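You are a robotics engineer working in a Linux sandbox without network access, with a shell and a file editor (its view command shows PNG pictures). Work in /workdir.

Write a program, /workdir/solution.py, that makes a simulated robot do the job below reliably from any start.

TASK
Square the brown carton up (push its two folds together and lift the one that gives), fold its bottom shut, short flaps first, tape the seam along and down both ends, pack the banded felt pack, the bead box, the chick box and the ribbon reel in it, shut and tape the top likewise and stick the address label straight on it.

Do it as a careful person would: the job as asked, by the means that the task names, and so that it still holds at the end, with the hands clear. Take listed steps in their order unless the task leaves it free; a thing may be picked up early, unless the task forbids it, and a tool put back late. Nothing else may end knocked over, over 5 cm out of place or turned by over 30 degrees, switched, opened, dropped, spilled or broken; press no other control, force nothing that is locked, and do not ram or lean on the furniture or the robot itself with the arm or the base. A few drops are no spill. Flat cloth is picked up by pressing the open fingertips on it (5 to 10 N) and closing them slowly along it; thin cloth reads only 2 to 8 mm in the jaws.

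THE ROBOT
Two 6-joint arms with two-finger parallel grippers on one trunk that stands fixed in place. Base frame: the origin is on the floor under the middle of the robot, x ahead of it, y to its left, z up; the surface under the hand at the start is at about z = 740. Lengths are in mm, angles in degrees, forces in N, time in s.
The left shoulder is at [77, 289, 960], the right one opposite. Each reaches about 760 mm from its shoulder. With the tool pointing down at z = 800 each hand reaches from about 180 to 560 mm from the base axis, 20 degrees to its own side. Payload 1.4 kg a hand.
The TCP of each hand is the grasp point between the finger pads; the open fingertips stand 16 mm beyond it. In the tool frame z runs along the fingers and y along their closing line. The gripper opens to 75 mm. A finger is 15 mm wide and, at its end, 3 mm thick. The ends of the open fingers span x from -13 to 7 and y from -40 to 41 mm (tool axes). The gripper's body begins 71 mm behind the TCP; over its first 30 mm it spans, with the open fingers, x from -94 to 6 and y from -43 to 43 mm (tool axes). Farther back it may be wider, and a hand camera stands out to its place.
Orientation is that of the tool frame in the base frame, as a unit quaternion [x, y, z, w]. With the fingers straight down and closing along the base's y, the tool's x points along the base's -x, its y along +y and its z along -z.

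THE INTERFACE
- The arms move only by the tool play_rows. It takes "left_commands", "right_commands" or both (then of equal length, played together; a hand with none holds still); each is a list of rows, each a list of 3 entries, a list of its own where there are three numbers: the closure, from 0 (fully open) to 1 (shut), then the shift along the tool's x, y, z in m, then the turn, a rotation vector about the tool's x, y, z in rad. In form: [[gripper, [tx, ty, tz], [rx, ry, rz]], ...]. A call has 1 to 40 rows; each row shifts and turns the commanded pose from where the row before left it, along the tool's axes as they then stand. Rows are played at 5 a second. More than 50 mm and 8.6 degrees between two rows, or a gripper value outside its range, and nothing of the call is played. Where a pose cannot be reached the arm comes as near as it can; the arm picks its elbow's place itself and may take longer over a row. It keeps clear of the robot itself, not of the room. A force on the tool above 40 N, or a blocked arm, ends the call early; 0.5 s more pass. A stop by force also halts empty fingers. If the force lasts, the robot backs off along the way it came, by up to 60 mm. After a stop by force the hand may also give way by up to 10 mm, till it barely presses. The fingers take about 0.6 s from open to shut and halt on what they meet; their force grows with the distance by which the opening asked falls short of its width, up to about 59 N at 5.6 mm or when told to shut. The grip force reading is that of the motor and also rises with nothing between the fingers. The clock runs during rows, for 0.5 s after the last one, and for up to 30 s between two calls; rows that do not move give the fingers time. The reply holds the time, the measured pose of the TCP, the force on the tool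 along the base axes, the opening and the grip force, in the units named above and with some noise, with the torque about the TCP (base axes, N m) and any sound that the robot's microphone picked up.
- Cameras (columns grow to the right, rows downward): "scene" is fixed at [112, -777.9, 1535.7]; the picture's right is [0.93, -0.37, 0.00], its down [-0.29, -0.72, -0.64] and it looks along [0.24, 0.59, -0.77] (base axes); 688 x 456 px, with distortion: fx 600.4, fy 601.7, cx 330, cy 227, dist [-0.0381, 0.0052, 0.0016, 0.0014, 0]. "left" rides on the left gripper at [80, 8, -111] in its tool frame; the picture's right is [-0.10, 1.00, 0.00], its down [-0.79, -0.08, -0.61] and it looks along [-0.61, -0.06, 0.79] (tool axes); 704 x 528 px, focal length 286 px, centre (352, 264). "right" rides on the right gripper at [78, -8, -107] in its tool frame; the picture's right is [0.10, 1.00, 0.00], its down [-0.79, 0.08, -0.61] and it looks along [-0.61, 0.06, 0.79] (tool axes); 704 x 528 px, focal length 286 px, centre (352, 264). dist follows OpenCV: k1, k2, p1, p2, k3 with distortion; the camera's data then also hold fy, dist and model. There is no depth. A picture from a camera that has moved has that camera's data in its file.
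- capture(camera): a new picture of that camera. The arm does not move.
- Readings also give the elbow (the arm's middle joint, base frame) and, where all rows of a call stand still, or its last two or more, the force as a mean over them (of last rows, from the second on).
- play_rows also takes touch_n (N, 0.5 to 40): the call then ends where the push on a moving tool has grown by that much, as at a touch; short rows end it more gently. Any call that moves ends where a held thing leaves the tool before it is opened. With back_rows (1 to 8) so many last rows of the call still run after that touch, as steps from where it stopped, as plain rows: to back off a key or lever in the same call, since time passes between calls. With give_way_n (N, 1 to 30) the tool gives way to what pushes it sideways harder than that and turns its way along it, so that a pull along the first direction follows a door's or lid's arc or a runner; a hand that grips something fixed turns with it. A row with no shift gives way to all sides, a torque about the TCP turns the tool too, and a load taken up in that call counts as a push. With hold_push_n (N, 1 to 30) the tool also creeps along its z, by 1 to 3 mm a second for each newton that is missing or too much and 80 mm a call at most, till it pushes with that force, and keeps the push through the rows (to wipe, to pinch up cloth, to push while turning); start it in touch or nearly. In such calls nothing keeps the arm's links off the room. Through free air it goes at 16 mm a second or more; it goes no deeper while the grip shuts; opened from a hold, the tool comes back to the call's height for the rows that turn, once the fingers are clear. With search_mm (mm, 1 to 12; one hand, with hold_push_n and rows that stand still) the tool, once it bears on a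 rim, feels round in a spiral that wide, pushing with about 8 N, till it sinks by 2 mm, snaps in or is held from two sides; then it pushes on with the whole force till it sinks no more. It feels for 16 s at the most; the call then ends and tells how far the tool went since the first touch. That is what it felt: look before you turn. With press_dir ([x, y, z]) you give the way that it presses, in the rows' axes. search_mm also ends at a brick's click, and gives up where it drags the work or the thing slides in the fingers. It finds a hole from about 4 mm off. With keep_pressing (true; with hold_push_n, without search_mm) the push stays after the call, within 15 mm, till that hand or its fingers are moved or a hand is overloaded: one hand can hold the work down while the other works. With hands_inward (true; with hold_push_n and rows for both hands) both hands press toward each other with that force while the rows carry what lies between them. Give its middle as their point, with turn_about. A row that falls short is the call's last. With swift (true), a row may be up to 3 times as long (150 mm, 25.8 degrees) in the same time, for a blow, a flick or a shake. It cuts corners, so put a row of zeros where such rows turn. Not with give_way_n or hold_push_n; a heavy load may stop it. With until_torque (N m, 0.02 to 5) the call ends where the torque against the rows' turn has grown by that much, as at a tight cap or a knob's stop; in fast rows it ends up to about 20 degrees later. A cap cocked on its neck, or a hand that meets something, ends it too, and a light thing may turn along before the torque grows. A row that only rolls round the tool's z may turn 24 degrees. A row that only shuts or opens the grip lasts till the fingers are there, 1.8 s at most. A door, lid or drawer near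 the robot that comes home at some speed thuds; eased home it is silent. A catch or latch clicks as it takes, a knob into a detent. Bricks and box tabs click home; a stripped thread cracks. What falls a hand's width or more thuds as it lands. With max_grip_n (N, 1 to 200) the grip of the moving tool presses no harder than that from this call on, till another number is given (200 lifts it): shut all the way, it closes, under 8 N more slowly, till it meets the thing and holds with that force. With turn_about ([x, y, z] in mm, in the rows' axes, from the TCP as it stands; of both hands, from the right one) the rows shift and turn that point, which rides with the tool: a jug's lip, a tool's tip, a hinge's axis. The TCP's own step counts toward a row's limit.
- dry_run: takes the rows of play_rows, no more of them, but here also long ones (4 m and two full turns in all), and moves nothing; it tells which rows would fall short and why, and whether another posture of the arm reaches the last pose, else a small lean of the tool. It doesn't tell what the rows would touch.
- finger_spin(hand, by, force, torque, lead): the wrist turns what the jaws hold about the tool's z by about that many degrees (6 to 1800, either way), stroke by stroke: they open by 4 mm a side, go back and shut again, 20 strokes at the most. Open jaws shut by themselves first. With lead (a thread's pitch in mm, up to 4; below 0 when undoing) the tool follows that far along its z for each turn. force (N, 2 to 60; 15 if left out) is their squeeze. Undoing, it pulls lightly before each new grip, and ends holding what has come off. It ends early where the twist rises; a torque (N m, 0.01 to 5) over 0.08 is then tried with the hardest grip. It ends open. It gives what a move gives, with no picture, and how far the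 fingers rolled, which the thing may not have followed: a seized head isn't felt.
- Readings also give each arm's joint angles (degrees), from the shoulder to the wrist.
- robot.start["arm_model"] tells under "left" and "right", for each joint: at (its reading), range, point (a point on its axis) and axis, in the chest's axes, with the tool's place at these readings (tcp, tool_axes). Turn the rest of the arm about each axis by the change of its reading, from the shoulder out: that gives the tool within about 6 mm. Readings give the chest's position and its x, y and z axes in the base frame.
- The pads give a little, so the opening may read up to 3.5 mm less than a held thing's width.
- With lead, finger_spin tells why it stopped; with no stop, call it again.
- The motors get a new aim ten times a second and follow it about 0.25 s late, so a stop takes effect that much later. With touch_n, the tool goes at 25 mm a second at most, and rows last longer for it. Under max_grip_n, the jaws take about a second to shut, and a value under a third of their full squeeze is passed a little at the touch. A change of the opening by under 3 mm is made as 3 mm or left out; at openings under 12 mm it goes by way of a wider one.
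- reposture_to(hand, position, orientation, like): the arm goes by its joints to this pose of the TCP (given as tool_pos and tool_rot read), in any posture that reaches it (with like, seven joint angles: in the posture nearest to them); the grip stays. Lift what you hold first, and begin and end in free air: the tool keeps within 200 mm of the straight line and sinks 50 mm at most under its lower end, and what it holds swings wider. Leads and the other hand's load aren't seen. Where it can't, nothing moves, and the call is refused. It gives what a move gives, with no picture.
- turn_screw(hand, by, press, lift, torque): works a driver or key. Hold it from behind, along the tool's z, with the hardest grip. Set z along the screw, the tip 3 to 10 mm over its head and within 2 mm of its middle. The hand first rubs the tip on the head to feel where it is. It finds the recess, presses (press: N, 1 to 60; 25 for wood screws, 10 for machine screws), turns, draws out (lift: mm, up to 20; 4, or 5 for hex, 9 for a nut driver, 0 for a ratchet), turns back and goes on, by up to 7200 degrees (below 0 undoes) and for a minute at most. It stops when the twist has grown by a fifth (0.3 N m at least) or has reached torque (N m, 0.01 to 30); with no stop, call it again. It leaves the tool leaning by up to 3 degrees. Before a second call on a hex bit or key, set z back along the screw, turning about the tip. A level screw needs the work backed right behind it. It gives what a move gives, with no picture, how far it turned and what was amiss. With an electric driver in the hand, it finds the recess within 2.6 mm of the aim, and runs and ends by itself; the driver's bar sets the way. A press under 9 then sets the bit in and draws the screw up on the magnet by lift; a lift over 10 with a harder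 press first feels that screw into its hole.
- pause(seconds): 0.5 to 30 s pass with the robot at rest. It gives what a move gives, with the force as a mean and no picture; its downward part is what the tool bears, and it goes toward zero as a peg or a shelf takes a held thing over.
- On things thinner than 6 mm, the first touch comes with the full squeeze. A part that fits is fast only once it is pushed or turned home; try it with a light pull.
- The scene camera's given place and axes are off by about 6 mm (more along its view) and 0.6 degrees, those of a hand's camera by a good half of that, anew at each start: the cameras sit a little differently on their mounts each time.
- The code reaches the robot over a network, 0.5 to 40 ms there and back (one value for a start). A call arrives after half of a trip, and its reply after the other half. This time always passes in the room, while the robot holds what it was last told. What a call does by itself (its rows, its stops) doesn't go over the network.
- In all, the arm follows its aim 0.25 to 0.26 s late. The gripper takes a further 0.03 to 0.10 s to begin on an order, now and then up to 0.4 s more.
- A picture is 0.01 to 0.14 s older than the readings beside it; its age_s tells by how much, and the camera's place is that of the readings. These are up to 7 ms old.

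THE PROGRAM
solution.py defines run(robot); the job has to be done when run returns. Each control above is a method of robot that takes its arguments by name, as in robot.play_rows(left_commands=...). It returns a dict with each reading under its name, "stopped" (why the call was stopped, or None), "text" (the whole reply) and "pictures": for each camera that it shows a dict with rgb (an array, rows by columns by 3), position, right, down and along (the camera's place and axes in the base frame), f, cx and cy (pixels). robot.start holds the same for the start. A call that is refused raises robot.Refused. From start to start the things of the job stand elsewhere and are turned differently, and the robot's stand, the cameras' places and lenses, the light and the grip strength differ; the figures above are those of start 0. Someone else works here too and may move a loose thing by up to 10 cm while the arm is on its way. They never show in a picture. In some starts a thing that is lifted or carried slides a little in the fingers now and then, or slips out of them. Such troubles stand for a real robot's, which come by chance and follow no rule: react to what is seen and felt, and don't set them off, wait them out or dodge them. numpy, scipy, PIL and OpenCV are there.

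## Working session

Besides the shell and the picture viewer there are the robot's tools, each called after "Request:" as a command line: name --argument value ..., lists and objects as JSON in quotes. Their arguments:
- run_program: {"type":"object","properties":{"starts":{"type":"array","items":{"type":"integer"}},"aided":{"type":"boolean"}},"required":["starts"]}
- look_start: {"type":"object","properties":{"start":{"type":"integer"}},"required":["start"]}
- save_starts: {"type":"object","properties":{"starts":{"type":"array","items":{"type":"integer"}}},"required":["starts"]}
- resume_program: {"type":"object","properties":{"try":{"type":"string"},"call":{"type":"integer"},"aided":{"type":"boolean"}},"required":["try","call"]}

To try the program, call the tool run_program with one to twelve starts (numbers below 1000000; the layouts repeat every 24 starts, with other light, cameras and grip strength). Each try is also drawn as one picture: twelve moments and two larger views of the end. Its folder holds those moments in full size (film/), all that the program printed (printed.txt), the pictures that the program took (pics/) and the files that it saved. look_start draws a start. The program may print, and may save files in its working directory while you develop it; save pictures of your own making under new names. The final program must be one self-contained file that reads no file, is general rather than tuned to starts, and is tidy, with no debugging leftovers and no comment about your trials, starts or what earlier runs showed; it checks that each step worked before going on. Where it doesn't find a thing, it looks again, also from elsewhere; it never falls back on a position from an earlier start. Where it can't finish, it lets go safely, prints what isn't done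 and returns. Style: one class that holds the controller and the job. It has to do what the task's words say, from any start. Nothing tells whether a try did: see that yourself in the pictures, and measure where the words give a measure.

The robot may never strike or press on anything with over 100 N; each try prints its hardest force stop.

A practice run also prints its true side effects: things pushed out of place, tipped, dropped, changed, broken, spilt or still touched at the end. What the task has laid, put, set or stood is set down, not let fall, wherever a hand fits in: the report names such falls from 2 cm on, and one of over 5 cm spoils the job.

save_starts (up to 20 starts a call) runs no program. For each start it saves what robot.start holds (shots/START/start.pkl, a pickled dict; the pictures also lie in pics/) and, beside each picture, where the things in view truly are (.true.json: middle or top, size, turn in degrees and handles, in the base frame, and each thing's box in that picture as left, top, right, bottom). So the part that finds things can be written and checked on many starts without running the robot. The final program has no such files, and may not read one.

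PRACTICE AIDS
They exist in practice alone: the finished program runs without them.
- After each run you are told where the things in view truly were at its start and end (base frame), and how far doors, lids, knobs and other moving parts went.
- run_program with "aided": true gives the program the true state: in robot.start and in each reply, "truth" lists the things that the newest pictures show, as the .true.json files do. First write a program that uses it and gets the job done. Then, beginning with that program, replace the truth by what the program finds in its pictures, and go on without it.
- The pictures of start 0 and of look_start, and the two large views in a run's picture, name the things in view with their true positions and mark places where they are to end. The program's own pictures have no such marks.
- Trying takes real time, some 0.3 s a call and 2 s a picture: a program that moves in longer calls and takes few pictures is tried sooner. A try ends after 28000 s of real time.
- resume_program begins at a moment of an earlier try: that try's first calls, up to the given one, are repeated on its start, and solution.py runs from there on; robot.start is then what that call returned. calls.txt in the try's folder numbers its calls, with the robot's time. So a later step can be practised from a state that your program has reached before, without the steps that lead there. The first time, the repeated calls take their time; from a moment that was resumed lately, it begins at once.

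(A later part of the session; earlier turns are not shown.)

```bash
cd /workdir && python3 - <<'EOF'
s=open('src/10_geometry.py').read()
s=s.replace("LOWEST = np.array([-148.0, -88.0, 2.0, -88.0, 2.0, -118.0])","LOWEST = np.array([-148.0, -88.0, 31.0, -88.0, 2.0, -118.0])")
s=s.replace('''    """The joint angles for a pose of the TCP, and the reach that is left."""''','''    """The joint angles for a pose of the TCP; out of reach, the elbow is straight."""''')
s=s.replace("    return np.stack(q, -1), UPPER_ARM + FOREARM - span\n","""    return np.stack(q, -1)


def margin(q):
    \"\"\"How far the joints are from the ends of their ranges.\"\"\"
    return np.minimum(q - LOWEST, HIGHEST - q).min(-1)


def attitudes(step=13, most=105):
    \"\"\"Tool axes spread evenly over all that point down or lean by up to the given angle.\"\"\"
    ways = [times(sin(tilt), heading(np.linspace(0, 360, 1 + int(360 * sin(tilt) / step), endpoint=False))) - cos(tilt) * Z
            for tilt in np.arange(0, most, step)]
    upright = frame(np.vstack(ways), vec(0.01, 0.003, 1))
    return (upright[:, None] @ turn(Z, np.arange(0, 360, 15))).reshape(-1, 3, 3)
""")
s=s.replace('''def combinations(*choices):
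    """Every combination of the choices, each as a column."""
    return [a.reshape(-1, 1) for''','''def combinations(*choices):
    """Every combination of the choices."""
    return [a.ravel() for''')
open('src/10_geometry.py','w').write(s)
s=open('src/30_control.py').read()
s=s.replace('np.array(self.reading[hand + "_tool_pos"], float), axes)[0]','np.array(self.reading[hand + "_tool_pos"], float), axes)')
a=s.index("    def solve("); b=s.index("    # ------------------------------------------------------------------ planning")
s=s[:a]+'''    def solve(self, hand, place, axes, point=(0, 0, 0)):
        """Joint readings that bring a point of the tool to a place."""
        position = place - apply(axes, point) - self.base_error[hand]
        return inverse(hand, position, np.broadcast_to(axes, position.shape + (3,))) - self.joint_error[hand]

    def jacobian(self, hand, q, point):
        """The point's motion (m) for a radian of each joint, one joint a row."""
        position, axes, (shoulder, elbow, wrist, neck), link = forward(hand, q + self.joint_error[hand])
        place, side, across = position + apply(axes, point), SIDE[hand], link[..., 1]
        joints = ((-side * Z, vec(60, 300 * side, 0)), (across, shoulder), (across, elbow), (across, wrist),
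                  (-side * link[..., 0], neck), (-side * axes[..., 2], neck))
        return np.stack([np.cross(axis, place - origin) for axis, origin in joints], -2) / 1000

    def loaded(self, hand, q, force, point):
        """The aim at which the soft arm stands at q while the point pushes with the force."""
        return q + np.degrees(apply(self.jacobian(hand, q, point), force) / STIFFNESS)

    def push(self, hand, point):
        """The force with which a point of the tool pushes, from how far the joints have given way."""
        q = self.angles(hand)
        weight = 1 / vec(6, 6, 6, 1, 1, 1)
        torque = STIFFNESS * np.radians(self.aim[hand] - self.sag[hand] - q)
        return np.linalg.lstsq(weight[:, None] * self.jacobian(hand, q, point), weight * torque, rcond=None)[0]

'''+s[b:]
s=s.replace("        self.opening = {hand: STROKE for hand in SIDE}\n","        self.sag = {hand: np.zeros(6) for hand in SIDE}\n        self.opening = {hand: STROKE for hand in SIDE}\n")
a=s.index("    def options("); b=s.index("    def route(")
s=s[:a]+'''    def plan(self, hand, knots, point, opening, beside=None, rigid=False, touching=False):
        """The best way through knots, each of which offers many poses for a point of the tool.

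        A knot is a dict of place, axes, blocks and, if need be, force and dislike. A rigid way takes the same one
        of the poses at every knot. The other arm stands at beside, or goes through it knot by knot.
        """
        found = []
        for knot in knots:
            q = self.solve(hand, knot["place"], knot["axes"], point).reshape(-1, 6)
            room = np.minimum(margin(q), margin(self.loaded(hand, q, knot.get("force", 0 * Z), point)))
            found.append((q, np.where(room > 1.5, np.maximum(14 - room, 0) ** 2 / 25 + knot.get("dislike", 0), np.inf)))
        able = np.isfinite(sum(cost for _, cost in found)) if rigid else True
        total, trail = None, []
        for number, (knot, (q, cost)) in enumerate(zip(knots, found)):
            index = np.flatnonzero(able & np.isfinite(cost))
            gap = self.clearance(hand, q[index], knot["blocks"], opening, touching)
            index, cost = index[gap > 0], (cost[index] + np.maximum(22 - gap, 0) ** 3 / 700)[gap > 0]
            if beside is not None:
                other = beside["q"][number] if isinstance(beside, dict) else beside
                gap = self.arms_gap(hand, q[index], other, opening, beside["opening"] if isinstance(beside, dict) else None)
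                index, cost = index[gap > ARMS_APART], (cost + np.maximum(55 - gap, 0) ** 2 / 150)[gap > ARMS_APART]
            if not len(index):
                return None
            before = np.zeros(len(index), int)
            if total is not None:
                last, last_q = trail[-1][:2]
                a, b = q[index], last_q
                step = ((a * a).sum(1)[:, None] + (b * b).sum(1) - 2 * a @ b.T) / 300
                step = np.where(index[:, None] == last, step, np.inf if rigid else step + step ** 2 / 8 + 0.3) + total
                before, cost = step.argmin(1), cost + step.min(1)
            total = cost
            trail.append((index, q[index], before))
            if rigid:
                able = np.isin(np.arange(len(q)), index)
        choice, indices, way = total.argmin(), [], []
        for index, q, before in trail[::-1]:
            indices, way, choice = [index[choice]] + indices, [q[choice]] + way, before[choice]
        force = np.array([knot.get("force", 0 * Z) for knot in knots])
        return dict(q=np.array(way), aims=self.loaded(hand, np.array(way), force, point), index=indices[0],
                    cost=total.min(), opening=opening)

    def plan_one(self, hand, what, knots, point, opening, **manner):
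        way = self.plan(hand, knots, point, opening, self.angles(OTHER[hand]), **manner)
        if way is None:
            raise Trouble(f"the {hand} hand finds no way to {what}")
        return way

    def plan_both(self, what, tasks):
        """Ways for both hands that keep clear of each other; a task holds the arguments of plan."""
        pairs = []
        for hand in SIDE:
            first = self.plan(hand, **tasks[hand])
            second = first and self.plan(OTHER[hand], beside=first, **tasks[OTHER[hand]])
            if second:
                pairs.append({hand: first, OTHER[hand]: second})
        if not pairs:
            raise Trouble(f"the hands find no way to {what}")
        return min(pairs, key=lambda pair: sum(way["cost"] for way in pair.values()))

'''+s[b:]
s=s.replace("LOWEST + vec(4, 4, 25, 4, 6, 4)","LOWEST + vec(4, 4, 4, 4, 6, 4)")
s+='''
    def arrive(self, ways, blocks=None):
        """Travel to the first knots of planned ways and learn how far the arms sag there."""
        self.travel({hand: way["q"][0] + self.sag[hand] for hand, way in ways.items()},
                    {hand: way["opening"] for hand, way in ways.items()}, blocks)
        for hand in ways:
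            self.sag[hand] += 0.7 * (self.aim[hand] - self.angles(hand) - self.sag[hand])

    def follow(self, ways, knots, mm=8.0, deg=3.0):
        """Go through some knots of planned ways, with their forces."""
        aims = {hand: np.clip(way["aims"][knots] + self.sag[hand], LOWEST + 0.3, HIGHEST - 0.3) for hand, way in ways.items()}
        if not self.play(aims, mm=mm, deg=deg):
            raise Trouble("an arm was stopped at its work")
'''
open('src/30_control.py','w').write(s)
s=open('dev.py').read()
s=s.replace("q,m=inverse(h,p,R)\n                if m<-1e-6 or (q<LOWEST).any() or (q>HIGHEST).any()","q=inverse(h,p,R)\n                if (q<LOWEST-A(0,0,17,0,0,0)).any() or (q>HIGHEST).any()")
open('dev.py','w').write(s)
EOF
cat > src/20_carton.py <<'EOF'
class_break = None
EOF
rm src/20_carton.py
cat > x2.py <<'EOF'
from dev import *
def upright(c,B):
    B=B*(A(1,1,1) if B[2,2]>0 else A(1,-1,-1)); return c,frame(Z,B[:,0]*-np.sign(B[1,0]))   # x toward the right hand
SIDES={'right':(0,1),'left':(0,-1),'far':(1,1),'near':(1,-1)}
def hinge(box,name):
    c,B=box; k,s=SIDES[name]; out=s*B[:,k]
    return c+out*((HALF_LENGTH,HALF_WIDTH)[k]+CARD/2)+Z*(SHORT_CREASE,HALF_HEIGHT)[k],out,(HALF_WIDTH,HALF_LENGTH)[k]
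def flap_point(box,name,deg,r,along=0,off=CARD/2):
    h,out,_=hinge(box,name); d=times(cos(deg),Z)-times(sin(deg),out); nrm=times(cos(deg),out)+times(sin(deg),Z)
    return h+np.asarray(r,float)[...,None]*d+off*nrm+times(along,np.cross(Z,out))
def flap_normal(box,name,deg): return times(cos(deg),hinge(box,name)[1])+times(sin(deg),Z)
def carton_blocks(box,angles):
    bl=[]
    for name in SIDES:
        h,out,half=hinge(box,name); foot=A(*h[:2],TABLE)
        bl.append(((h+foot)/2,frame(Z,out),A(CARD/2,half,(h[2]-TABLE)/2)))
        a=angles.get(name,0)
        if a is not None: bl.append((flap_point(box,name,a,FLAP/2,off=0),frame(cos(a)*Z-sin(a)*out,cos(a)*out+sin(a)*Z),A(CARD/2,half,FLAP/2)))
    return bl
TIP=A(-.5,0,16); ATT=attitudes()
def tip_knot(P,N,F,blocks,R=ATT):
    R=R if R is not ATT else ATT; n=apply(np.swapaxes(R,-1,-2),N)
    return dict(place=P+times(np.abs(n)@A(7.5,3,0),N),axes=R,force=-F*N,blocks=blocks,dislike=np.where(n[...,2]>.15,np.inf,(1+n[...,2])*.5))
def rep(g,W):
    for h,w in W.items():
        R=g.pose(h,w['q'])[1]; print('  ',h,'cost %.1f'%w['cost'],'margin %.0f'%margin(w['aims']).min(),'z',f2(R[0,:,2]),f2(R[-1,:,2]),'x',f2(R[0,:,0]),f2(R[-1,:,0]),'steps',f0(angle_between(R[1:],R[:-1])))
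def errs(g,W,k): return ' '.join(f0(g.pose(h,None,TIP)[0]-g.pose(h,W[h]['q'][k],TIP)[0])+f1(g.push(h,TIP)) for h in W)
def slide(g,box,goal,F=5,angles={}):
    (c0,B0),(c1,B1)=box,goal; a=arctan(B0[:,1]@B1[:,0],B0[:,0]@B1[:,0]); K={h:[] for h in SIDE}
    for s,gap,f in((0,25,0),(0,0,0),(0,0,F),(.5,0,F),(1,0,F),(1,0,0),(1,25,0)):
        b=(c0+(c1-c0)*s,turn(Z,a*s)@B0)
        for h in SIDE: N=hinge(b,h)[1]; K[h].append(tip_knot(b[0]+N*(113.5+gap),N,f,g.surroundings()+carton_blocks(b,angles)))
    t=time.time(); W=g.plan_both('slide',{h:dict(knots=K[h],point=TIP,opening=0,touching=True) for h in SIDE}); rep(g,W); print('plan %.1f s'%(time.time()-t))
    g.arrive(W,g.surroundings()+carton_blocks(box,angles)); g.follow(W,slice(1,None)); g.show()
def fold(g,box,names,steps,others,back,mock=False,fine=True):
    K={h:[tip_knot(flap_point(box,names[h],d,r),flap_normal(box,names[h],d),f,g.surroundings()+carton_blocks(box,{**others,**{n:max(d,0) for n in names.values()}})) for d,r,f in steps] for h in SIDE}
    t=time.time(); W=g.plan_both('fold',{h:dict(knots=K[h],point=TIP,opening=0,touching=True) for h in SIDE}); rep(g,W); print('plan %.1f s'%(time.time()-t))
    g.arrive(W,g.surroundings()+carton_blocks(box,others)); n=len(steps)
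    for ks in ([[k] for k in range(1,n)] if fine else [list(range(1,n))]):
        g.follow(W,ks); print(steps[ks[-1]][0],errs(g,W,ks[-1]),end=''); c,B=g.show()
        if not mock and (np.linalg.norm(c-box[0])>25 or abs(B[:,0]@box[1][:,1])>.2): return False
    g.play({h:W[h]['q'][n-2:back-1:-1] for h in SIDE},mm=12,deg=5); g.show()
    return True
EOF
cat > solution.py <<'EOF'
import sys; sys.path.insert(0,'/workdir')
from x2 import *
@guarded
def run(robot):
    g=Dev(robot,CAL1,at=(39,49) if robot else 1); g.true_things()
    box=upright(*g.show()) if robot else (A(427,-105,864),frame(Z,A(.06,-1,0)))
    goal=(A(390,-90,864),frame(Z,heading(297))); slide(g,box,goal)
    box=upright(*g.show('s0')) if robot else goal
    steps=[(-25,62,0),(-5,62,0),(10,62,3),(25,62,4),(45,62,4),(65,60,4),(90,58,4),(110,56,4),(125,54,4),(137,52,4)]
    if not fold(g,box,{'left':'left','right':'right'},steps,{},4,robot is None,False): return
    if robot: box=upright(*g.show('s1'))
    steps=[(-25,62,0),(-5,62,0),(5,62,2),(12,62,4),(25,62,6),(45,60,6),(65,56,7),(80,52,7),(90,50,8)]
    fold(g,box,{'left':'far','right':'near'},steps,{'left':70,'right':70},4,robot is None)
    g.show('s2'); g.snap('left','l0'); g.snap('right','r0')
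EOF
./fk.sh 40 | grep -E -i "error|!!|Trace|cost|Trouble|plan"
```

```text
   left cost 1.6 margin 13 z [0.42 -0.88 -0.21] [0.42 -0.88 -0.21] x [-0.54 -0.06 -0.84] [-0.54 -0.06 -0.84] steps [0 0 0 0 0 0]
   right cost 1.9 margin 23 z [0.11 0.78 -0.62] [0.11 0.78 -0.62] x [-0.98 -0.01 -0.19] [-0.98 -0.01 -0.19] steps [0 0 0 0 0 0]
plan 0.7 s
   right cost 7.2 margin 12 z [0.11 0.62 -0.78] [0.05 0.44 -0.90] x [-0.15 -0.76 -0.63] [-0.13 -0.89 -0.44] steps [0 0 0 0 0 13 0 0 0]
   left cost 14.4 margin 42 z [0.11 -0.62 -0.78] [0.05 -0.44 -0.90] x [0.36 0.75 -0.55] [0.13 0.90 -0.43] steps [0 0 0 0 0 0 0 15 13]
plan 1.0 s
   right cost 1.6 margin 32 z [0.66 0.43 -0.62] [0.66 0.43 -0.62] x [-0.36 -0.54 -0.76] [-0.36 -0.54 -0.76] steps [0 0 0 0 0 0 0 0]
   left cost 11.4 margin 16 z [-0.11 -0.90 -0.42] [-0.11 -0.78 -0.62] x [-0.46 0.42 -0.78] [-0.18 0.63 -0.76] steps [0 0 0 0 20 0 0 0]
plan 0.9 s
```

Request:
resume_program --try "039_start1" --call 49 --aided true

```text
start 1: the program ran to its end; ended at 115 s after 6 calls; force stops 0; side effects: post carton left bottom is still touched; post carton back bottom is still touched; post carton right bottom is still touched; post carton front bottom is still touched; picture: runs/042_start1/film.png
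truly, at the start (base frame, mm): brown carton middle [433.0, -105.0, 742.0], turned -90.0 degrees; banded felt pack middle [288.0, 242.0, 753.0], turned 80.0 degrees; brown carton inside top [391.0, -105.0, 818.0], turned -90.0 degrees; bead box middle [372.0, 131.0, 754.0], turned 160.0 degrees; chick box middle [629.0, 25.0, 757.0], turned 136.0 degrees; ribbon reel middle [415.0, 279.0, 752.0], turned 103.0 degrees; address label middle [588.0, 155.0, 815.0], turned -90.0 degrees; brown carton left bottom flap middle [351.0, -70.0, 748.0], turned to 0.0 degrees (shut 90.0, open 0.0); brown carton front bottom flap middle [347.0, -105.0, 742.0], turned to 0.0 degrees (shut 90.0, open 0.0); brown carton left wall middle [433.0, -70.0, 748.0], turned to 2.0 degrees (shut 90.0, open 0.0); brown carton back bottom flap middle [347.0, -255.0, 751.0], turned to 0.0 degrees (shut 90.0, open 0.0); brown carton back wall middle [433.0, -255.0, 751.0], turned to 178.0 degrees (shut 90.0, open 0.0); brown carton right bottom flap middle [351.0, -290.0, 744.0], turned to -0.0 degrees (shut 90.0, open 0.0); brown carton left top flap middle [515.0, -70.0, 748.0], turned to 0.0 degrees (shut 90.0, open 0.0); brown carton front top flap middle [519.0, -105.0, 742.0], turned to 0.0 degrees (shut 90.0, open 0.0); brown carton right wall middle [433.0, -290.0, 744.0], turned to 2.0 degrees (shut 90.0, open 0.0)
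truly, at the end (base frame, mm): brown carton middle [369.0, -98.0, 864.0], turned 0.0 degrees; brown carton inside top [369.0, -21.0, 906.0], turned 0.0 degrees; bead box middle [372.0, 131.0, 754.0], turned 160.0 degrees; chick box middle [629.0, 25.0, 757.0], turned 136.0 degrees; address label middle [588.0, 155.0, 815.0], turned -90.0 degrees; brown carton left bottom flap middle [332.0, -78.0, 946.0], turned to 3.6 degrees (shut 90.0, open 0.0); brown carton left wall middle [331.0, -76.0, 864.0], turned to 13.9 degrees (shut 90.0, open 0.0); brown carton front bottom flap middle [369.0, -99.0, 950.0], turned to -2.7 degrees (shut 90.0, open 0.0); brown carton right wall middle [553.0, -80.0, 864.0], turned to 13.9 degrees (shut 90.0, open 0.0); brown carton right bottom flap middle [552.0, -78.0, 946.0], turned to 2.1 degrees (shut 90.0, open 0.0); brown carton back wall middle [515.0, -58.0, 864.0], turned to 166.1 degrees (shut 90.0, open 0.0); brown carton back bottom flap middle [515.0, -57.0, 950.0], turned to -1.5 degrees (shut 90.0, open 0.0); brown carton left top flap middle [331.0, -76.0, 781.0], turned to 0.0 degrees (shut 90.0, open 0.0); brown carton right top flap middle [552.0, -80.0, 782.0], turned to -0.0 degrees (shut 90.0, open 0.0); brown carton front top flap middle [369.0, -99.0, 778.0], turned to -1.3 degrees (shut 90.0, open 0.0); brown carton back top flap middle [515.0, -57.0, 778.0], turned to -1.3 degrees (shut 90.0, open 0.0)
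truly, parts that move: brown carton left bottom flap turns from 90 (shut) to 0 (open) degrees: 0 at the start, 0 to 3.8 on the way, 3.6 at the end; brown carton front bottom flap turns from 90 (shut) to 0 (open) degrees: 0 at the start, -2.8 to 0.4 on the way, -2.7 at the end; brown carton left wall turns from 90 (shut) to 0 (open) degrees: 2 at the start, 2 to 84.9 on the way, 13.9 at the end; brown carton back bottom flap turns from 90 (shut) to 0 (open) degrees: 0 at the start, -1.5 to 0 on the way, -1.5 at the end; brown carton back wall turns from 90 (shut) to 0 (open) degrees: 178 at the start, 95.1 to 178 on the way, 166.1 at the end; brown carton right bottom flap turns from 90 (shut) to 0 (open) degrees: -0 at the start, -0 to 2.1 on the way, 2.1 at the end; brown carton left top flap turns from 90 (shut) to 0 (open) degrees: 0 at the start, 0 to 0 on the way, 0 at the end; brown carton front top flap turns from 90 (shut) to 0 (open) degrees: 0 at the start, -1.3 to 0.1 on the way, -1.3 at the end
```

```bash
cd /workdir && d=$(./last.sh) && echo $d && cat $d/log.txt | grep -v -E "cost|plan" && python3 tile.py a 4 .6 $d/s1.png $d/s2.png $d/l0.png $d/r0.png
```

```text
/workdir/runs/042_start1
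 49  91.6 BOX [427 -105 864] x [0.06 -1.00 -0.00] z [0.00 0.00 -1.00] rw:85
 51 100.4 BOX [432 -77 864] x [0.61 -0.79 0.00] z [0.00 -0.00 -1.00] rw:65
 52 100.4 BOX [432 -77 864] x [0.61 -0.79 0.00] z [0.00 -0.00 -1.00] rw:65
137 [-4 -0 11][0.1 0.7 -7.3] [26 -16 11][-0.9 -0.3 -4.9] 55 115.2 BOX [442 -78 864] x [1.00 -0.00 -0.00] z [-0.00 -0.00 -1.00] bbf:-2 fbf:-3 lbf:4 rbf:2 rw:14
missing /workdir/runs/042_start1/s1.png
missing /workdir/runs/042_start1/s2.png
missing /workdir/runs/042_start1/l0.png
missing /workdir/runs/042_start1/r0.png[ WARN:0@0.004] global loadsave.cpp:275 findDecoder imread_('/workdir/runs/042_start1/s1.png'): can't open/read file: check file path/integrity
[ WARN:0@0.004] global loadsave.cpp:275 findDecoder imread_('/workdir/runs/042_start1/s2.png'): can't open/read file: check file path/integrity
[ WARN:0@0.004] global loadsave.cpp:275 findDecoder imread_('/workdir/runs/042_start1/l0.png'): can't open/read file: check file path/integrity
[ WARN:0@0.004] global loadsave.cpp:275 findDecoder imread_('/workdir/runs/042_start1/r0.png'): can't open/read file: check file path/integrity
Traceback (most recent call last):
  File "/workdir/tile.py", line 14, in <module>
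    H=max(i.shape[0] for i in ims); W=max(i.shape[1] for i in ims)
ValueError: max() iterable argument is empty
```

View /workdir/v/a.png

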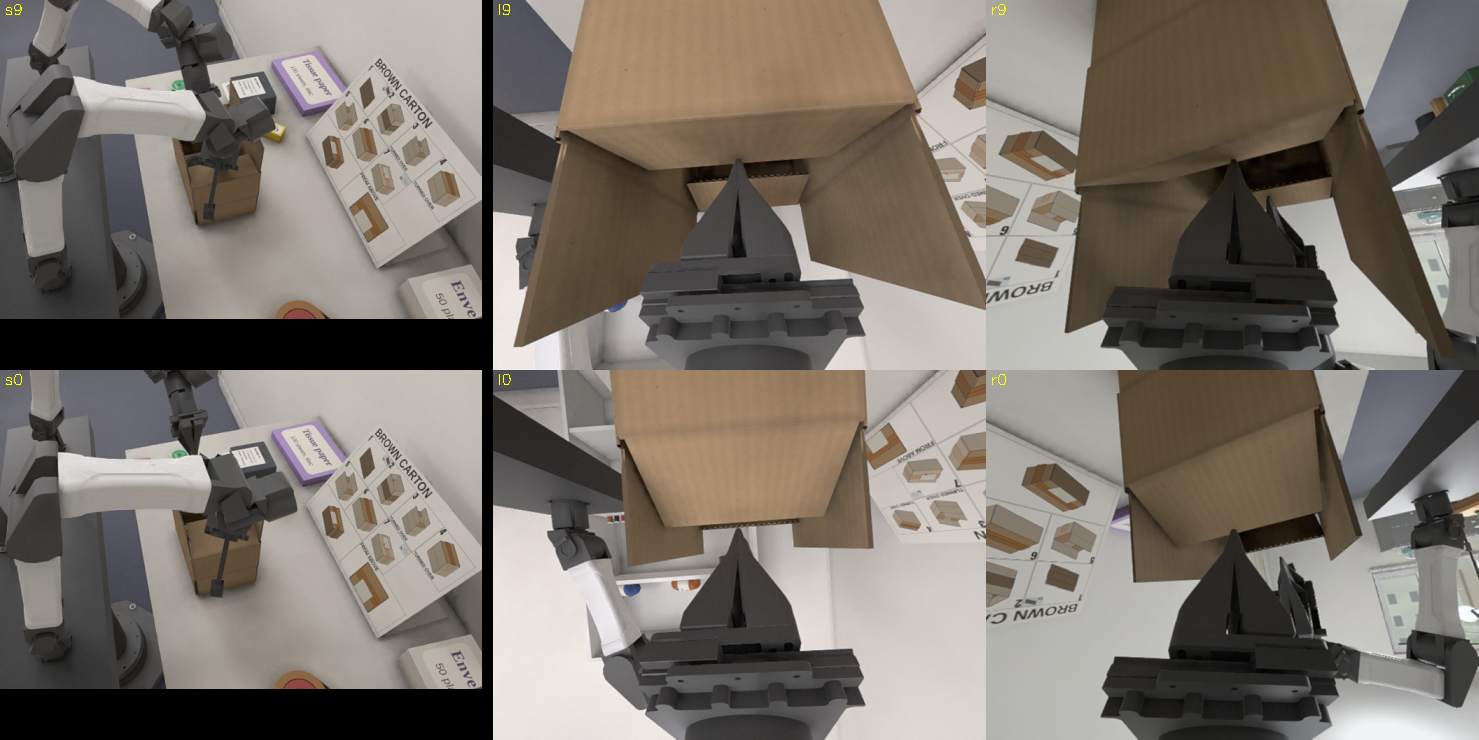

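```bash
cd /workdir && d=$(./last.sh) && cat $d/calls.txt | tail -8 | cut -c1-200; ls $d/film; grep cost $d/log.txt; python3 tile.py a 4 .6 $(ls $d/film/*.png | head -8)
```

```text
48 91.6 s capture
49 91.6 s capture
50 95.7 s play_rows
51 100.4 s play_rows
52 100.4 s capture
53 105.7 s play_rows
54 114.3 s play_rows
55 115.2 s play_rows
00_92s.png
01_92s.png
02_92s.png
03_92s.png
04_100s.png
05_100s.png
06_100s.png
07_100s.png
08_114s.png
09_114s.png
10_115s.png
11_115s.png
   left cost 1.6 margin 13 z [0.42 -0.88 -0.21] [0.42 -0.88 -0.21] x [-0.54 -0.06 -0.84] [-0.54 -0.06 -0.84] steps [0 0 0 0 0 0]
   right cost 1.9 margin 23 z [0.11 0.78 -0.62] [0.11 0.78 -0.62] x [-0.98 -0.01 -0.19] [-0.98 -0.01 -0.19] steps [0 0 0 0 0 0]
   left cost 7.2 margin 42 z [0.31 -0.55 -0.78] [0.25 -0.36 -0.90] x [-0.40 0.66 -0.63] [-0.53 0.73 -0.44] steps [0 0 0 0 0 0 14 0 0]
   right cost 30.6 margin 7 z [0.11 0.78 -0.62] [0.05 0.44 -0.90] x [0.16 -0.63 -0.76] [-0.13 -0.89 -0.44] steps [0 15 0 13 15 13 16 15 16]
```

View /workdir/v/a.png

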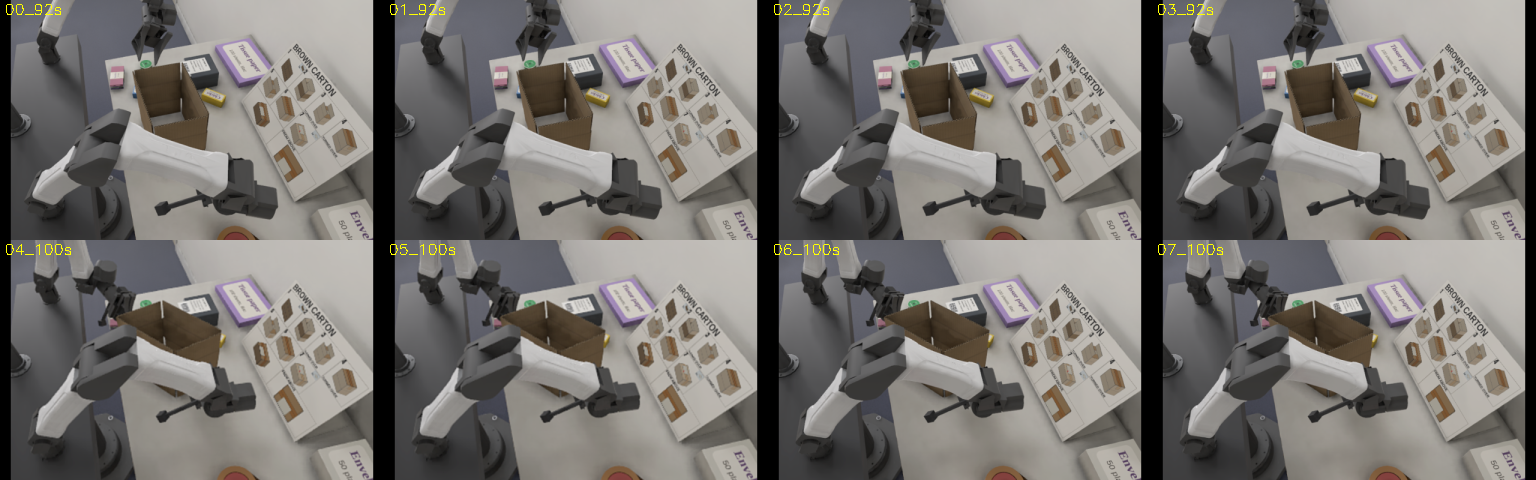

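```bash
cd /workdir && python3 - <<'EOF'
s=open('x2.py').read()
s=s.replace("(0,0,F),(.5,0,F),(1,0,F)","(0,0,F),(.15,0,F),(.3,0,F),(.5,0,F),(.75,0,F),(1,0,F)")
s=s.replace("g.follow(W,slice(1,None)); g.show()\n","""
    for k in range(1,len(K['left'])):
        g.follow(W,[k]); c,B=upright(*g.true_box()); print(*[f0(B.T@(g.pose(h,None,TIP)[0]-c)) for h in SIDE],errs(g,W,k),end=''); g.show()
""")
open('x2.py','w').write(s)
EOF
cat > solution.py <<'EOF'
import sys; sys.path.insert(0,'/workdir')
from x2 import *
@guarded
def run(robot):
    g=Dev(robot,CAL1,at=(39,49) if robot else 1); g.true_things()
    box=upright(*g.show()) if robot else (A(427,-105,864),frame(Z,A(.06,-1,0)))
    goal=(A(390,-90,864),frame(Z,heading(297))); slide(g,box,goal)
EOF
./fk.sh 40 | grep -E -i "error|!!|Trace|Trouble"
```

```text
(no output)
```

Request:
resume_program --try "039_start1" --call 49 --aided true

```text
start 1: the program ran to its end; ended at 107 s after 10 calls; force stops 0; side effects: none; picture: runs/043_start1/film.png
truly, at the start (base frame, mm): brown carton middle [433.0, -105.0, 742.0], turned -90.0 degrees; banded felt pack middle [288.0, 242.0, 753.0], turned 80.0 degrees; brown carton inside top [391.0, -105.0, 818.0], turned -90.0 degrees; bead box middle [372.0, 131.0, 754.0], turned 160.0 degrees; chick box middle [629.0, 25.0, 757.0], turned 136.0 degrees; ribbon reel middle [415.0, 279.0, 752.0], turned 103.0 degrees; address label middle [588.0, 155.0, 815.0], turned -90.0 degrees; brown carton left bottom flap middle [351.0, -70.0, 748.0], turned to 0.0 degrees (shut 90.0, open 0.0); brown carton front bottom flap middle [347.0, -105.0, 742.0], turned to 0.0 degrees (shut 90.0, open 0.0); brown carton left wall middle [433.0, -70.0, 748.0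], turned to 2.0 degrees (shut 90.0, open 0.0); brown carton back bottom flap middle [347.0, -255.0, 751.0], turned to 0.0 degrees (shut 90.0, open 0.0); brown carton back wall middle [433.0, -255.0, 751.0], turned to 178.0 degrees (shut 90.0, open 0.0); brown carton right bottom flap middle [351.0, -290.0, 744.0], turned to -0.0 degrees (shut 90.0, open 0.0); brown carton left top flap middle [515.0, -70.0, 748.0], turned to 0.0 degrees (shut 90.0, open 0.0); brown carton front top flap middle [519.0, -105.0, 742.0], turned to 0.0 degrees (shut 90.0, open 0.0); brown carton right wall middle [433.0, -290.0, 744.0], turned to 2.0 degrees (shut 90.0, open 0.0)
truly, at the end (base frame, mm): brown carton middle [362.0, -91.0, 864.0], turned -52.0 degrees; banded felt pack middle [288.0, 242.0, 753.0], turned 80.0 degrees; brown carton inside top [423.0, -45.0, 906.0], turned -52.0 degrees; chick box middle [629.0, 25.0, 757.0], turned 136.0 degrees; ribbon reel middle [415.0, 279.0, 752.0], turned 103.0 degrees; address label middle [588.0, 155.0, 815.0], turned -90.0 degrees; brown carton left wall middle [370.0, 14.0, 864.0], turned to 63.8 degrees (shut 90.0, open 0.0); brown carton right wall middle [505.0, -165.0, 864.0], turned to 63.8 degrees (shut 90.0, open 0.0); brown carton left bottom flap middle [370.0, 14.0, 946.0], turned to 0.0 degrees (shut 90.0, open 0.0); brown carton left top flap middle [370.0, 14.0, 782.0], turned to 0.0 degrees (shut 90.0, open 0.0); brown carton right bottom flap middle [505.0, -165.0, 946.0], turned to -0.0 degrees (shut 90.0, open 0.0); brown carton right top flap middle [505.0, -165.0, 782.0], turned to -0.0 degrees (shut 90.0, open 0.0); brown carton front bottom flap middle [363.0, -91.0, 950.0], turned to 0.4 degrees (shut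 90.0, open 0.0); brown carton front top flap middle [362.0, -91.0, 778.0], turned to 0.2 degrees (shut 90.0, open 0.0); brown carton back wall middle [512.0, -60.0, 864.0], turned to 116.2 degrees (shut 90.0, open 0.0); brown carton back bottom flap middle [512.0, -60.0, 950.0], turned to 0.0 degrees (shut 90.0, open 0.0)
truly, parts that move: brown carton left bottom flap turns from 90 (shut) to 0 (open) degrees: 0 at the start, 0 to 0 on the way, 0 at the end; brown carton front bottom flap turns from 90 (shut) to 0 (open) degrees: 0 at the start, 0 to 0.4 on the way, 0.4 at the end; brown carton left wall turns from 90 (shut) to 0 (open) degrees: 2 at the start, 2 to 84.9 on the way, 63.8 at the end; brown carton back bottom flap turns from 90 (shut) to 0 (open) degrees: 0 at the start, 0 to 0 on the way, 0 at the end; brown carton back wall turns from 90 (shut) to 0 (open) degrees: 178 at the start, 95.1 to 178 on the way, 116.2 at the end; brown carton right bottom flap turns from 90 (shut) to 0 (open) degrees: -0 at the start, -0 to -0 on the way, -0 at the end; brown carton left top flap turns from 90 (shut) to 0 (open) degrees: 0 at the start, 0 to 0 on the way, 0 at the end; brown carton front top flap turns from 90 (shut) to 0 (open) degrees: 0 at the start, 0 to 0.2 on the way, 0.2 at the end
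```

```bash
cd /workdir && d=$(./last.sh) && echo $d && cat $d/log.txt
```

```text
/workdir/runs/043_start1
 49  91.6 BOX [427 -105 864] x [0.06 -1.00 -0.00] z [0.00 0.00 -1.00] rw:85
   left cost 1.0 margin 15 z [0.22 -0.95 -0.21] [0.22 -0.95 -0.21] x [0.44 0.29 -0.85] [0.44 0.29 -0.85] steps [0 0 0 0 0 0 0 0 0]
   right cost 2.2 margin 23 z [0.11 0.78 -0.62] [0.11 0.78 -0.62] x [-0.98 -0.01 -0.19] [-0.98 -0.01 -0.19] steps [0 0 0 0 0 0 0 0 0]
plan 1.0 s
[-117 -3 0] [118 -0 -4] [-3 2 0][0.9 -2.5 -1.1] [-0 -2 -4][0.1 -0.1 0.6] 51  97.7 BOX [427 -105 864] x [0.06 -1.00 -0.00] z [0.00 0.00 -1.00] rw:85
[-112 -2 2] [102 -42 -1] [-6 -7 2][-0.6 -1.7 0.5] [-4 6 -1][-0.2 2.7 0.9] 52  99.0 BOX [445 -105 864] x [0.26 -0.97 -0.00] z [0.00 0.00 -1.00] rw:75
[-113 -2 3] [89 -59 2] [-5 -10 3][-1.0 0.9 1.4] [-7 12 2][-0.2 1.1 0.8] 53  99.9 BOX [449 -101 864] x [0.39 -0.92 0.00] z [0.00 -0.00 -1.00] rw:67
[-114 -2 8] [86 -62 3] [-3 -9 8][-0.3 -0.3 0.8] [-11 13 3][0.4 1.2 0.5] 54 100.9 BOX [445 -97 864] x [0.44 -0.90 0.00] z [0.00 -0.00 -1.00] rw:66
[-117 -10 10] [85 -62 5] [1 -9 10][-0.2 -0.0 0.2] [-12 13 5][0.4 1.6 -0.2] 55 101.8 BOX [442 -93 864] x [0.47 -0.88 0.00] z [0.00 -0.00 -1.00] rw:65
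[-118 -15 11] [84 -63 5] [6 -6 11][-0.5 0.3 0.3] [-12 14 5][-0.2 1.1 -0.1] 56 103.0 BOX [439 -85 864] x [0.53 -0.85 0.00] z [0.00 -0.00 -1.00] rw:64
[-122 -21 14] [78 -71 3] [8 -5 14][0.7 -1.7 -0.5] [-16 14 3][-0.0 0.6 0.2] 57 104.1 BOX [437 -77 864] x [0.61 -0.80 0.00] z [0.00 -0.00 -1.00] rw:64
[-129 -26 2] [96 -68 -1] [-0 -1 2][-0.4 0.0 -0.5] [-2 3 -1][0.2 -1.0 0.7] 58 105.2 BOX [437 -75 864] x [0.61 -0.79 0.00] z [0.00 -0.00 -1.00] rw:64
[-154 -21 -1] [123 -73 -1] [0 -0 -1][-1.1 1.4 0.8] [-2 1 -1][-0.1 -0.3 0.3] 59 106.5 BOX [437 -75 864] x [0.61 -0.79 0.00] z [0.00 -0.00 -1.00] rw:64
```

```bash
cd /workdir && cat > solution.py <<'EOF'
import sys; sys.path.insert(0,'/workdir')
from x2 import *
@guarded
def run(robot):
    g=Dev(robot,CAL1); g.true_things(); h='right'
    def flat(): return A(*g.T['brown carton']['centre'][:2],0)+A(0,-75,752.5)
    for face,roll,tilts in(('flat',0,(0,)),('side',90,(15,35,52)),('back',180,(15,35)),('straight',0,(15,35))):
      for tilt in tilts:
        az,r=combinations(range(-60,91,15),(roll,) if face!='side' else (90,270)); z=times(sin(tilt),heading(az))-cos(tilt)*Z
        R=frame(z,-times(cos(tilt),heading(az))-sin(tilt)*Z)@turn(Z,r); P=flat(); bl=g.surroundings()
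        K=[tip_knot(P+A(*d),Z,f,bl,R) for d,f in(((0,0,30),0),((0,0,0),0),((0,0,0),6),((25,0,0),6),((25,25,0),6),((0,0,0),6),((0,0,0),0),((0,0,30),0))]
        W={h:g.plan(h,K,TIP,0,rigid=True,touching=True)}
        if W[h] is None: print(face,tilt,'no way'); continue
        g.arrive(W); g.follow(W,[1,2]); out='%s %d az %d F%s '%(face,tilt,az[W[h]['index']],f0(g.push(h,TIP)))
        for k in(3,4,5):
            a,b=g.pose(h,None,TIP)[0],flat(); g.follow(W,[k]); out+=' tip %s card %s F%s'%(f0((g.pose(h,None,TIP)[0]-a)[:2]),f0((flat()-b)[:2]),f0(g.push(h,TIP)))
        print(out); g.follow(W,[6,7])
EOF
./fk.sh 40 | grep -E -i "error|!!|Trace|Trouble|no way"
```

```text
(no output)
```

Request:
run_program --starts '[1]' --aided true

```text
start 1: the program ran to its end; ended at 80 s after 48 calls; force stops 0; side effects: none; picture: runs/044_start1/film.png
truly, at the start (base frame, mm): brown carton middle [433.0, -105.0, 742.0], turned -90.0 degrees; banded felt pack middle [288.0, 242.0, 753.0], turned 80.0 degrees; brown carton inside top [391.0, -105.0, 818.0], turned -90.0 degrees; bead box middle [372.0, 131.0, 754.0], turned 160.0 degrees; chick box middle [629.0, 25.0, 757.0], turned 136.0 degrees; ribbon reel middle [415.0, 279.0, 752.0], turned 103.0 degrees; address label middle [588.0, 155.0, 815.0], turned -90.0 degrees; brown carton left bottom flap middle [351.0, -70.0, 748.0], turned to 0.0 degrees (shut 90.0, open 0.0); brown carton front bottom flap middle [347.0, -105.0, 742.0], turned to 0.0 degrees (shut 90.0, open 0.0); brown carton left wall middle [433.0, -70.0, 748.0], turned to 2.0 degrees (shut 90.0, open 0.0); brown carton back bottom flap middle [347.0, -255.0, 751.0], turned to 0.0 degrees (shut 90.0, open 0.0);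 brown carton back wall middle [433.0, -255.0, 751.0], turned to 178.0 degrees (shut 90.0, open 0.0); brown carton right bottom flap middle [351.0, -290.0, 744.0], turned to -0.0 degrees (shut 90.0, open 0.0); brown carton left top flap middle [515.0, -70.0, 748.0], turned to 0.0 degrees (shut 90.0, open 0.0); brown carton front top flap middle [519.0, -105.0, 742.0], turned to 0.0 degrees (shut 90.0, open 0.0); brown carton right wall middle [433.0, -290.0, 744.0], turned to 2.0 degrees (shut 90.0, open 0.0)
truly, at the end (base frame, mm): brown carton middle [472.0, -62.0, 742.0], turned -91.0 degrees; banded felt pack middle [288.0, 242.0, 753.0], turned 80.0 degrees; brown carton inside top [430.0, -62.0, 818.0], turned -91.0 degrees; bead box middle [372.0, 131.0, 754.0], turned 160.0 degrees; chick box middle [643.0, 34.0, 757.0], turned 117.0 degrees; ribbon reel middle [415.0, 279.0, 752.0], turned 103.0 degrees; address label middle [588.0, 155.0, 815.0], turned -90.0 degrees; brown carton back wall middle [471.0, -212.0, 751.0], turned to 178.0 degrees (shut 90.0, open 0.0); brown carton back bottom flap middle [384.0, -211.0, 751.0], turned to 0.0 degrees (shut 90.0, open 0.0); brown carton right wall middle [470.0, -247.0, 744.0], turned to 2.0 degrees (shut 90.0, open 0.0); brown carton front bottom flap middle [386.0, -61.0, 742.0], turned to 0.1 degrees (shut 90.0, open 0.0); brown carton back top flap middle [557.0, -213.0, 751.0], turned to 0.0 degrees (shut 90.0, open 0.0); brown carton left wall middle [472.0, -27.0, 748.0], turned to 2.0 degrees (shut 90.0, open 0.0); brown carton right bottom flap middle [388.0, -246.0, 744.0], turned to -0.0 degrees (shut 90.0, open 0.0); brown carton front top flap middle [558.0, -63.0, 742.0], turned to 0.1 degrees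 (shut 90.0, open 0.0); brown carton left bottom flap middle [390.0, -26.0, 748.0], turned to 0.0 degrees (shut 90.0, open 0.0)
truly, parts that move: brown carton left bottom flap turns from 90 (shut) to 0 (open) degrees: 0 at the start, 0 to 0 on the way, 0 at the end; brown carton front bottom flap turns from 90 (shut) to 0 (open) degrees: 0 at the start, 0 to 0.1 on the way, 0.1 at the end; brown carton left wall turns from 90 (shut) to 0 (open) degrees: 2 at the start, 2 to 2 on the way, 2 at the end; brown carton back bottom flap turns from 90 (shut) to 0 (open) degrees: 0 at the start, 0 to 0 on the way, 0 at the end; brown carton back wall turns from 90 (shut) to 0 (open) degrees: 178 at the start, 178 to 178 on the way, 178 at the end; brown carton right bottom flap turns from 90 (shut) to 0 (open) degrees: -0 at the start, -0 to -0 on the way, -0 at the end; brown carton left top flap turns from 90 (shut) to 0 (open) degrees: 0 at the start, 0 to 0 on the way, 0 at the end; brown carton front top flap turns from 90 (shut) to 0 (open) degrees: 0 at the start, 0 to 0.1 on the way, 0.1 at the end
```

```bash
cd /workdir && d=$(./last.sh) && echo $d && cat $d/log.txt
```

```text
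/workdir/runs/044_start1
flat 0 az -60 F[0 0 -6]  tip [1 0] card [0 0] F[2 0 -7] tip [1 8] card [2 4] F[2 3 -8] tip [0 -4] card [0 0] F[0 0 -6]
side 15 az 30 F[0 1 -7]  tip [1 0] card [0 0] F[3 2 -10] tip [11 17] card [13 14] F[2 3 -10] tip [-3 -8] card [-3 -4] F[-1 -2 -3]
side 35 az 60 F[0 1 -6]  tip [8 2] card [7 2] F[2 1 -8] tip [10 17] card [12 15] F[2 3 -9] tip [-11 -16] card [-11 -13] F[-1 -2 -4]
side 52 az 60 F[0 1 -6]  tip [15 3] card [3 0] F[2 1 -7] tip [10 16] card [8 13] F[2 4 -8] tip [-18 -17] card [-10 -9] F[-2 -2 -4]
back 15 az 90 F[0 1 -6]  tip [2 -1] card [0 0] F[2 2 -8] tip [8 16] card [9 13] F[2 3 -9] tip [-1 -4] card [0 0] F[-1 -2 -4]
back 35 az 90 F[0 0 -6]  tip [7 0] card [5 1] F[2 1 -8] tip [10 18] card [11 15] F[2 3 -9] tip [-10 -13] card [-8 -10] F[-1 -2 -4]
straight 15 az 30 F[0 0 -6]  tip [2 -2] card [0 0] F[3 0 -8] tip [0 6] card [1 2] F[3 2 -9] tip [0 -4] card [0 0] F[-0 1 -6]
straight 35 az 45 F[-0 0 -6]  tip [9 1] card [8 2] F[4 1 -11] tip [9 13] card [11 10] F[3 3 -10] tip [-12 -11] card [-13 -7] F[-2 -1 -4]
```

```bash
cd /workdir && cat > solution.py <<'EOF'
import sys; sys.path.insert(0,'/workdir')
from x2 import *
@guarded
def run(robot):
    g=Dev(robot,CAL1); g.true_things(); h='right'
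    def flat(): return A(*g.T['brown carton']['centre'][:2],0)+A(0,-75,752.5)
    for face,roll,tilts in(('flat',0,(0,)),('side',90,(10,20,35,50)),('back',180,(20,30,40)),('straight',0,(20,40,55))):
      for tilt in tilts:
        az,r=combinations(range(-60,91,15),(roll,) if face!='side' else (90,270)); z=times(sin(tilt),heading(az))-cos(tilt)*Z
        R=frame(z,-times(cos(tilt),heading(az))-sin(tilt)*Z)@turn(Z,r); P=flat(); bl=g.surroundings()
        K=[tip_knot(P+A(*d),Z,f,bl,R) for d,f in(((0,0,20),0),((0,0,0),0),((0,0,0),2),((0,-30,0),2),((0,10,0),2),((0,10,20),0))]
        W={h:g.plan(h,K,TIP,0,rigid=True,touching=False if 0 else True)}
        if W[h] is None: print(face,tilt,'no way'); continue
        g.arrive(W); g.follow(W,[1,2]); out='%s %d az %d n%s F%s '%(face,tilt,az[W[h]['index']],f2(-g.pose(h)[1][2]),f1(g.push(h,TIP)[2]))
        for k in(3,4):
            a,b=g.pose(h,None,TIP)[0],flat(); g.follow(W,[k]); out+=' tip %s card %s F%s z%.0f'%(f0((g.pose(h,None,TIP)[0]-a)[1]),f0((flat()-b)[1]),f1(g.push(h,TIP)[1:]),g.pose(h,None,TIP)[0][2])
        print(out); g.follow(W,[5])
EOF
./fk.sh 40 | grep -E -i "error|!!|Trace|Trouble|no way"
```

```text
straight 55 no way
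```

Request:
run_program --starts '[1]' --aided true

```text
start 1: the program ran to its end; ended at 81 s after 50 calls; force stops 0; side effects: none; picture: runs/045_start1/film.png
truly, at the start (base frame, mm): brown carton middle [433.0, -105.0, 742.0], turned -90.0 degrees; banded felt pack middle [288.0, 242.0, 753.0], turned 80.0 degrees; brown carton inside top [391.0, -105.0, 818.0], turned -90.0 degrees; bead box middle [372.0, 131.0, 754.0], turned 160.0 degrees; chick box middle [629.0, 25.0, 757.0], turned 136.0 degrees; ribbon reel middle [415.0, 279.0, 752.0], turned 103.0 degrees; address label middle [588.0, 155.0, 815.0], turned -90.0 degrees; brown carton left bottom flap middle [351.0, -70.0, 748.0], turned to 0.0 degrees (shut 90.0, open 0.0); brown carton front bottom flap middle [347.0, -105.0, 742.0], turned to 0.0 degrees (shut 90.0, open 0.0); brown carton left wall middle [433.0, -70.0, 748.0], turned to 2.0 degrees (shut 90.0, open 0.0); brown carton back bottom flap middle [347.0, -255.0, 751.0], turned to 0.0 degrees (shut 90.0, open 0.0); brown carton back wall middle [433.0, -255.0, 751.0], turned to 178.0 degrees (shut 90.0, open 0.0); brown carton right bottom flap middle [351.0, -290.0, 744.0], turned to -0.0 degrees (shut 90.0, open 0.0); brown carton left top flap middle [515.0, -70.0, 748.0], turned to 0.0 degrees (shut 90.0, open 0.0); brown carton front top flap middle [519.0, -105.0, 742.0], turned to 0.0 degrees (shut 90.0, open 0.0); brown carton right wall middle [433.0, -290.0, 744.0], turned to 2.0 degrees (shut 90.0, open 0.0)
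truly, at the end (base frame, mm): brown carton middle [442.0, -65.0, 742.0], turned -86.0 degrees; banded felt pack middle [288.0, 242.0, 753.0], turned 80.0 degrees; brown carton inside top [400.0, -68.0, 818.0], turned -86.0 degrees; bead box middle [372.0, 131.0, 754.0], turned 160.0 degrees; chick box middle [629.0, 25.0, 757.0], turned 136.0 degrees; ribbon reel middle [415.0, 279.0, 752.0], turned 103.0 degrees; address label middle [588.0, 155.0, 815.0], turned -90.0 degrees; brown carton back wall middle [453.0, -214.0, 751.0], turned to 178.0 degrees (shut 90.0, open 0.0); brown carton back bottom flap middle [367.0, -221.0, 751.0], turned to 0.0 degrees (shut 90.0, open 0.0); brown carton right wall middle [456.0, -249.0, 744.0], turned to 2.0 degrees (shut 90.0, open 0.0); brown carton front bottom flap middle [355.0, -72.0, 742.0], turned to 0.0 degrees (shut 90.0, open 0.0); brown carton back top flap middle [539.0, -207.0, 751.0], turned to 0.0 degrees (shut 90.0, open 0.0); brown carton right bottom flap middle [374.0, -256.0, 744.0], turned to 0.0 degrees (shut 90.0, open 0.0); brown carton left wall middle [439.0, -30.0, 748.0], turned to 2.0 degrees (shut 90.0, open 0.0); brown carton front top flap middle [528.0, -58.0, 742.0], turned to 0.0 degrees (shut 90.0, open 0.0); brown carton left bottom flap middle [357.0, -36.0, 748.0], turned to 0.0 degrees (shut 90.0, open 0.0)
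truly, parts that move: brown carton left bottom flap turns from 90 (shut) to 0 (open) degrees: 0 at the start, 0 to 0 on the way, 0 at the end; brown carton front bottom flap turns from 90 (shut) to 0 (open) degrees: 0 at the start, 0 to 0 on the way, 0 at the end; brown carton left wall turns from 90 (shut) to 0 (open) degrees: 2 at the start, 2 to 2 on the way, 2 at the end; brown carton back bottom flap turns from 90 (shut) to 0 (open) degrees: 0 at the start, 0 to 0 on the way, 0 at the end; brown carton back wall turns from 90 (shut) to 0 (open) degrees: 178 at the start, 178 to 178 on the way, 178 at the end; brown carton right bottom flap turns from 90 (shut) to 0 (open) degrees: -0 at the start, -0 to -0 on the way, 0 at the end; brown carton left top flap turns from 90 (shut) to 0 (open) degrees: 0 at the start, 0 to 0 on the way, 0 at the end; brown carton front top flap turns from 90 (shut) to 0 (open) degrees: 0 at the start, 0 to 0 on the way, 0 at the end
```

```bash
cd /workdir && d=$(./last.sh) && echo $d && cat $d/log.txt
```

```text
/workdir/runs/045_start1
flat 0 az -45 n[0.00 0.00 1.00] F[-2.1]  tip [-21] card [-12] F[-1.5 -1.4] z752 tip [23] card [8] F[1.0 -2.6] z752
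side 10 az 90 n[0.00 -0.17 0.99] F[-1.8]  tip [-21] card [-12] F[-1.7 -1.5] z753 tip [24] card [12] F[1.0 -2.3] z753
side 20 az 90 n[0.00 -0.34 0.94] F[-1.8]  tip [-23] card [-11] F[-1.3 -0.9] z753 tip [29] card [4] F[0.7 -2.5] z753
side 35 az 90 n[-0.01 -0.57 0.82] F[-2.0]  tip [-24] card [-16] F[-1.8 -0.8] z753 tip [28] card [24] F[0.9 -2.9] z753
side 50 az 45 n[0.00 -0.76 0.65] F[-1.9]  tip [-29] card [-8] F[0.1 -1.5] z753 tip [36] card [12] F[2.2 -3.0] z753
back 20 az 90 n[-0.33 0.00 0.94] F[-1.8]  tip [-28] card [-7] F[-0.0 -1.5] z754 tip [32] card [19] F[1.8 -3.2] z754
back 30 az 90 n[-0.49 0.01 0.87] F[-2.0]  tip [-27] card [-16] F[-0.8 -1.1] z755 tip [31] card [26] F[1.9 -3.6] z755
back 40 az 90 n[-0.64 0.00 0.77] F[-1.7]  tip [-26] card [-17] F[-1.7 -1.0] z757 tip [32] card [29] F[1.5 -2.9] z757
straight 20 az 90 n[0.34 -0.01 0.94] F[-2.1]  tip [-20] card [-14] F[-1.4 -1.2] z755 tip [22] card [9] F[1.4 -2.1] z754
straight 40 az 60 n[0.64 -0.00 0.77] F[-2.5]  tip [-24] card [-12] F[-2.0 -0.3] z756 tip [28] card [20] F[1.0 -3.0] z756
straight 55 no way
```

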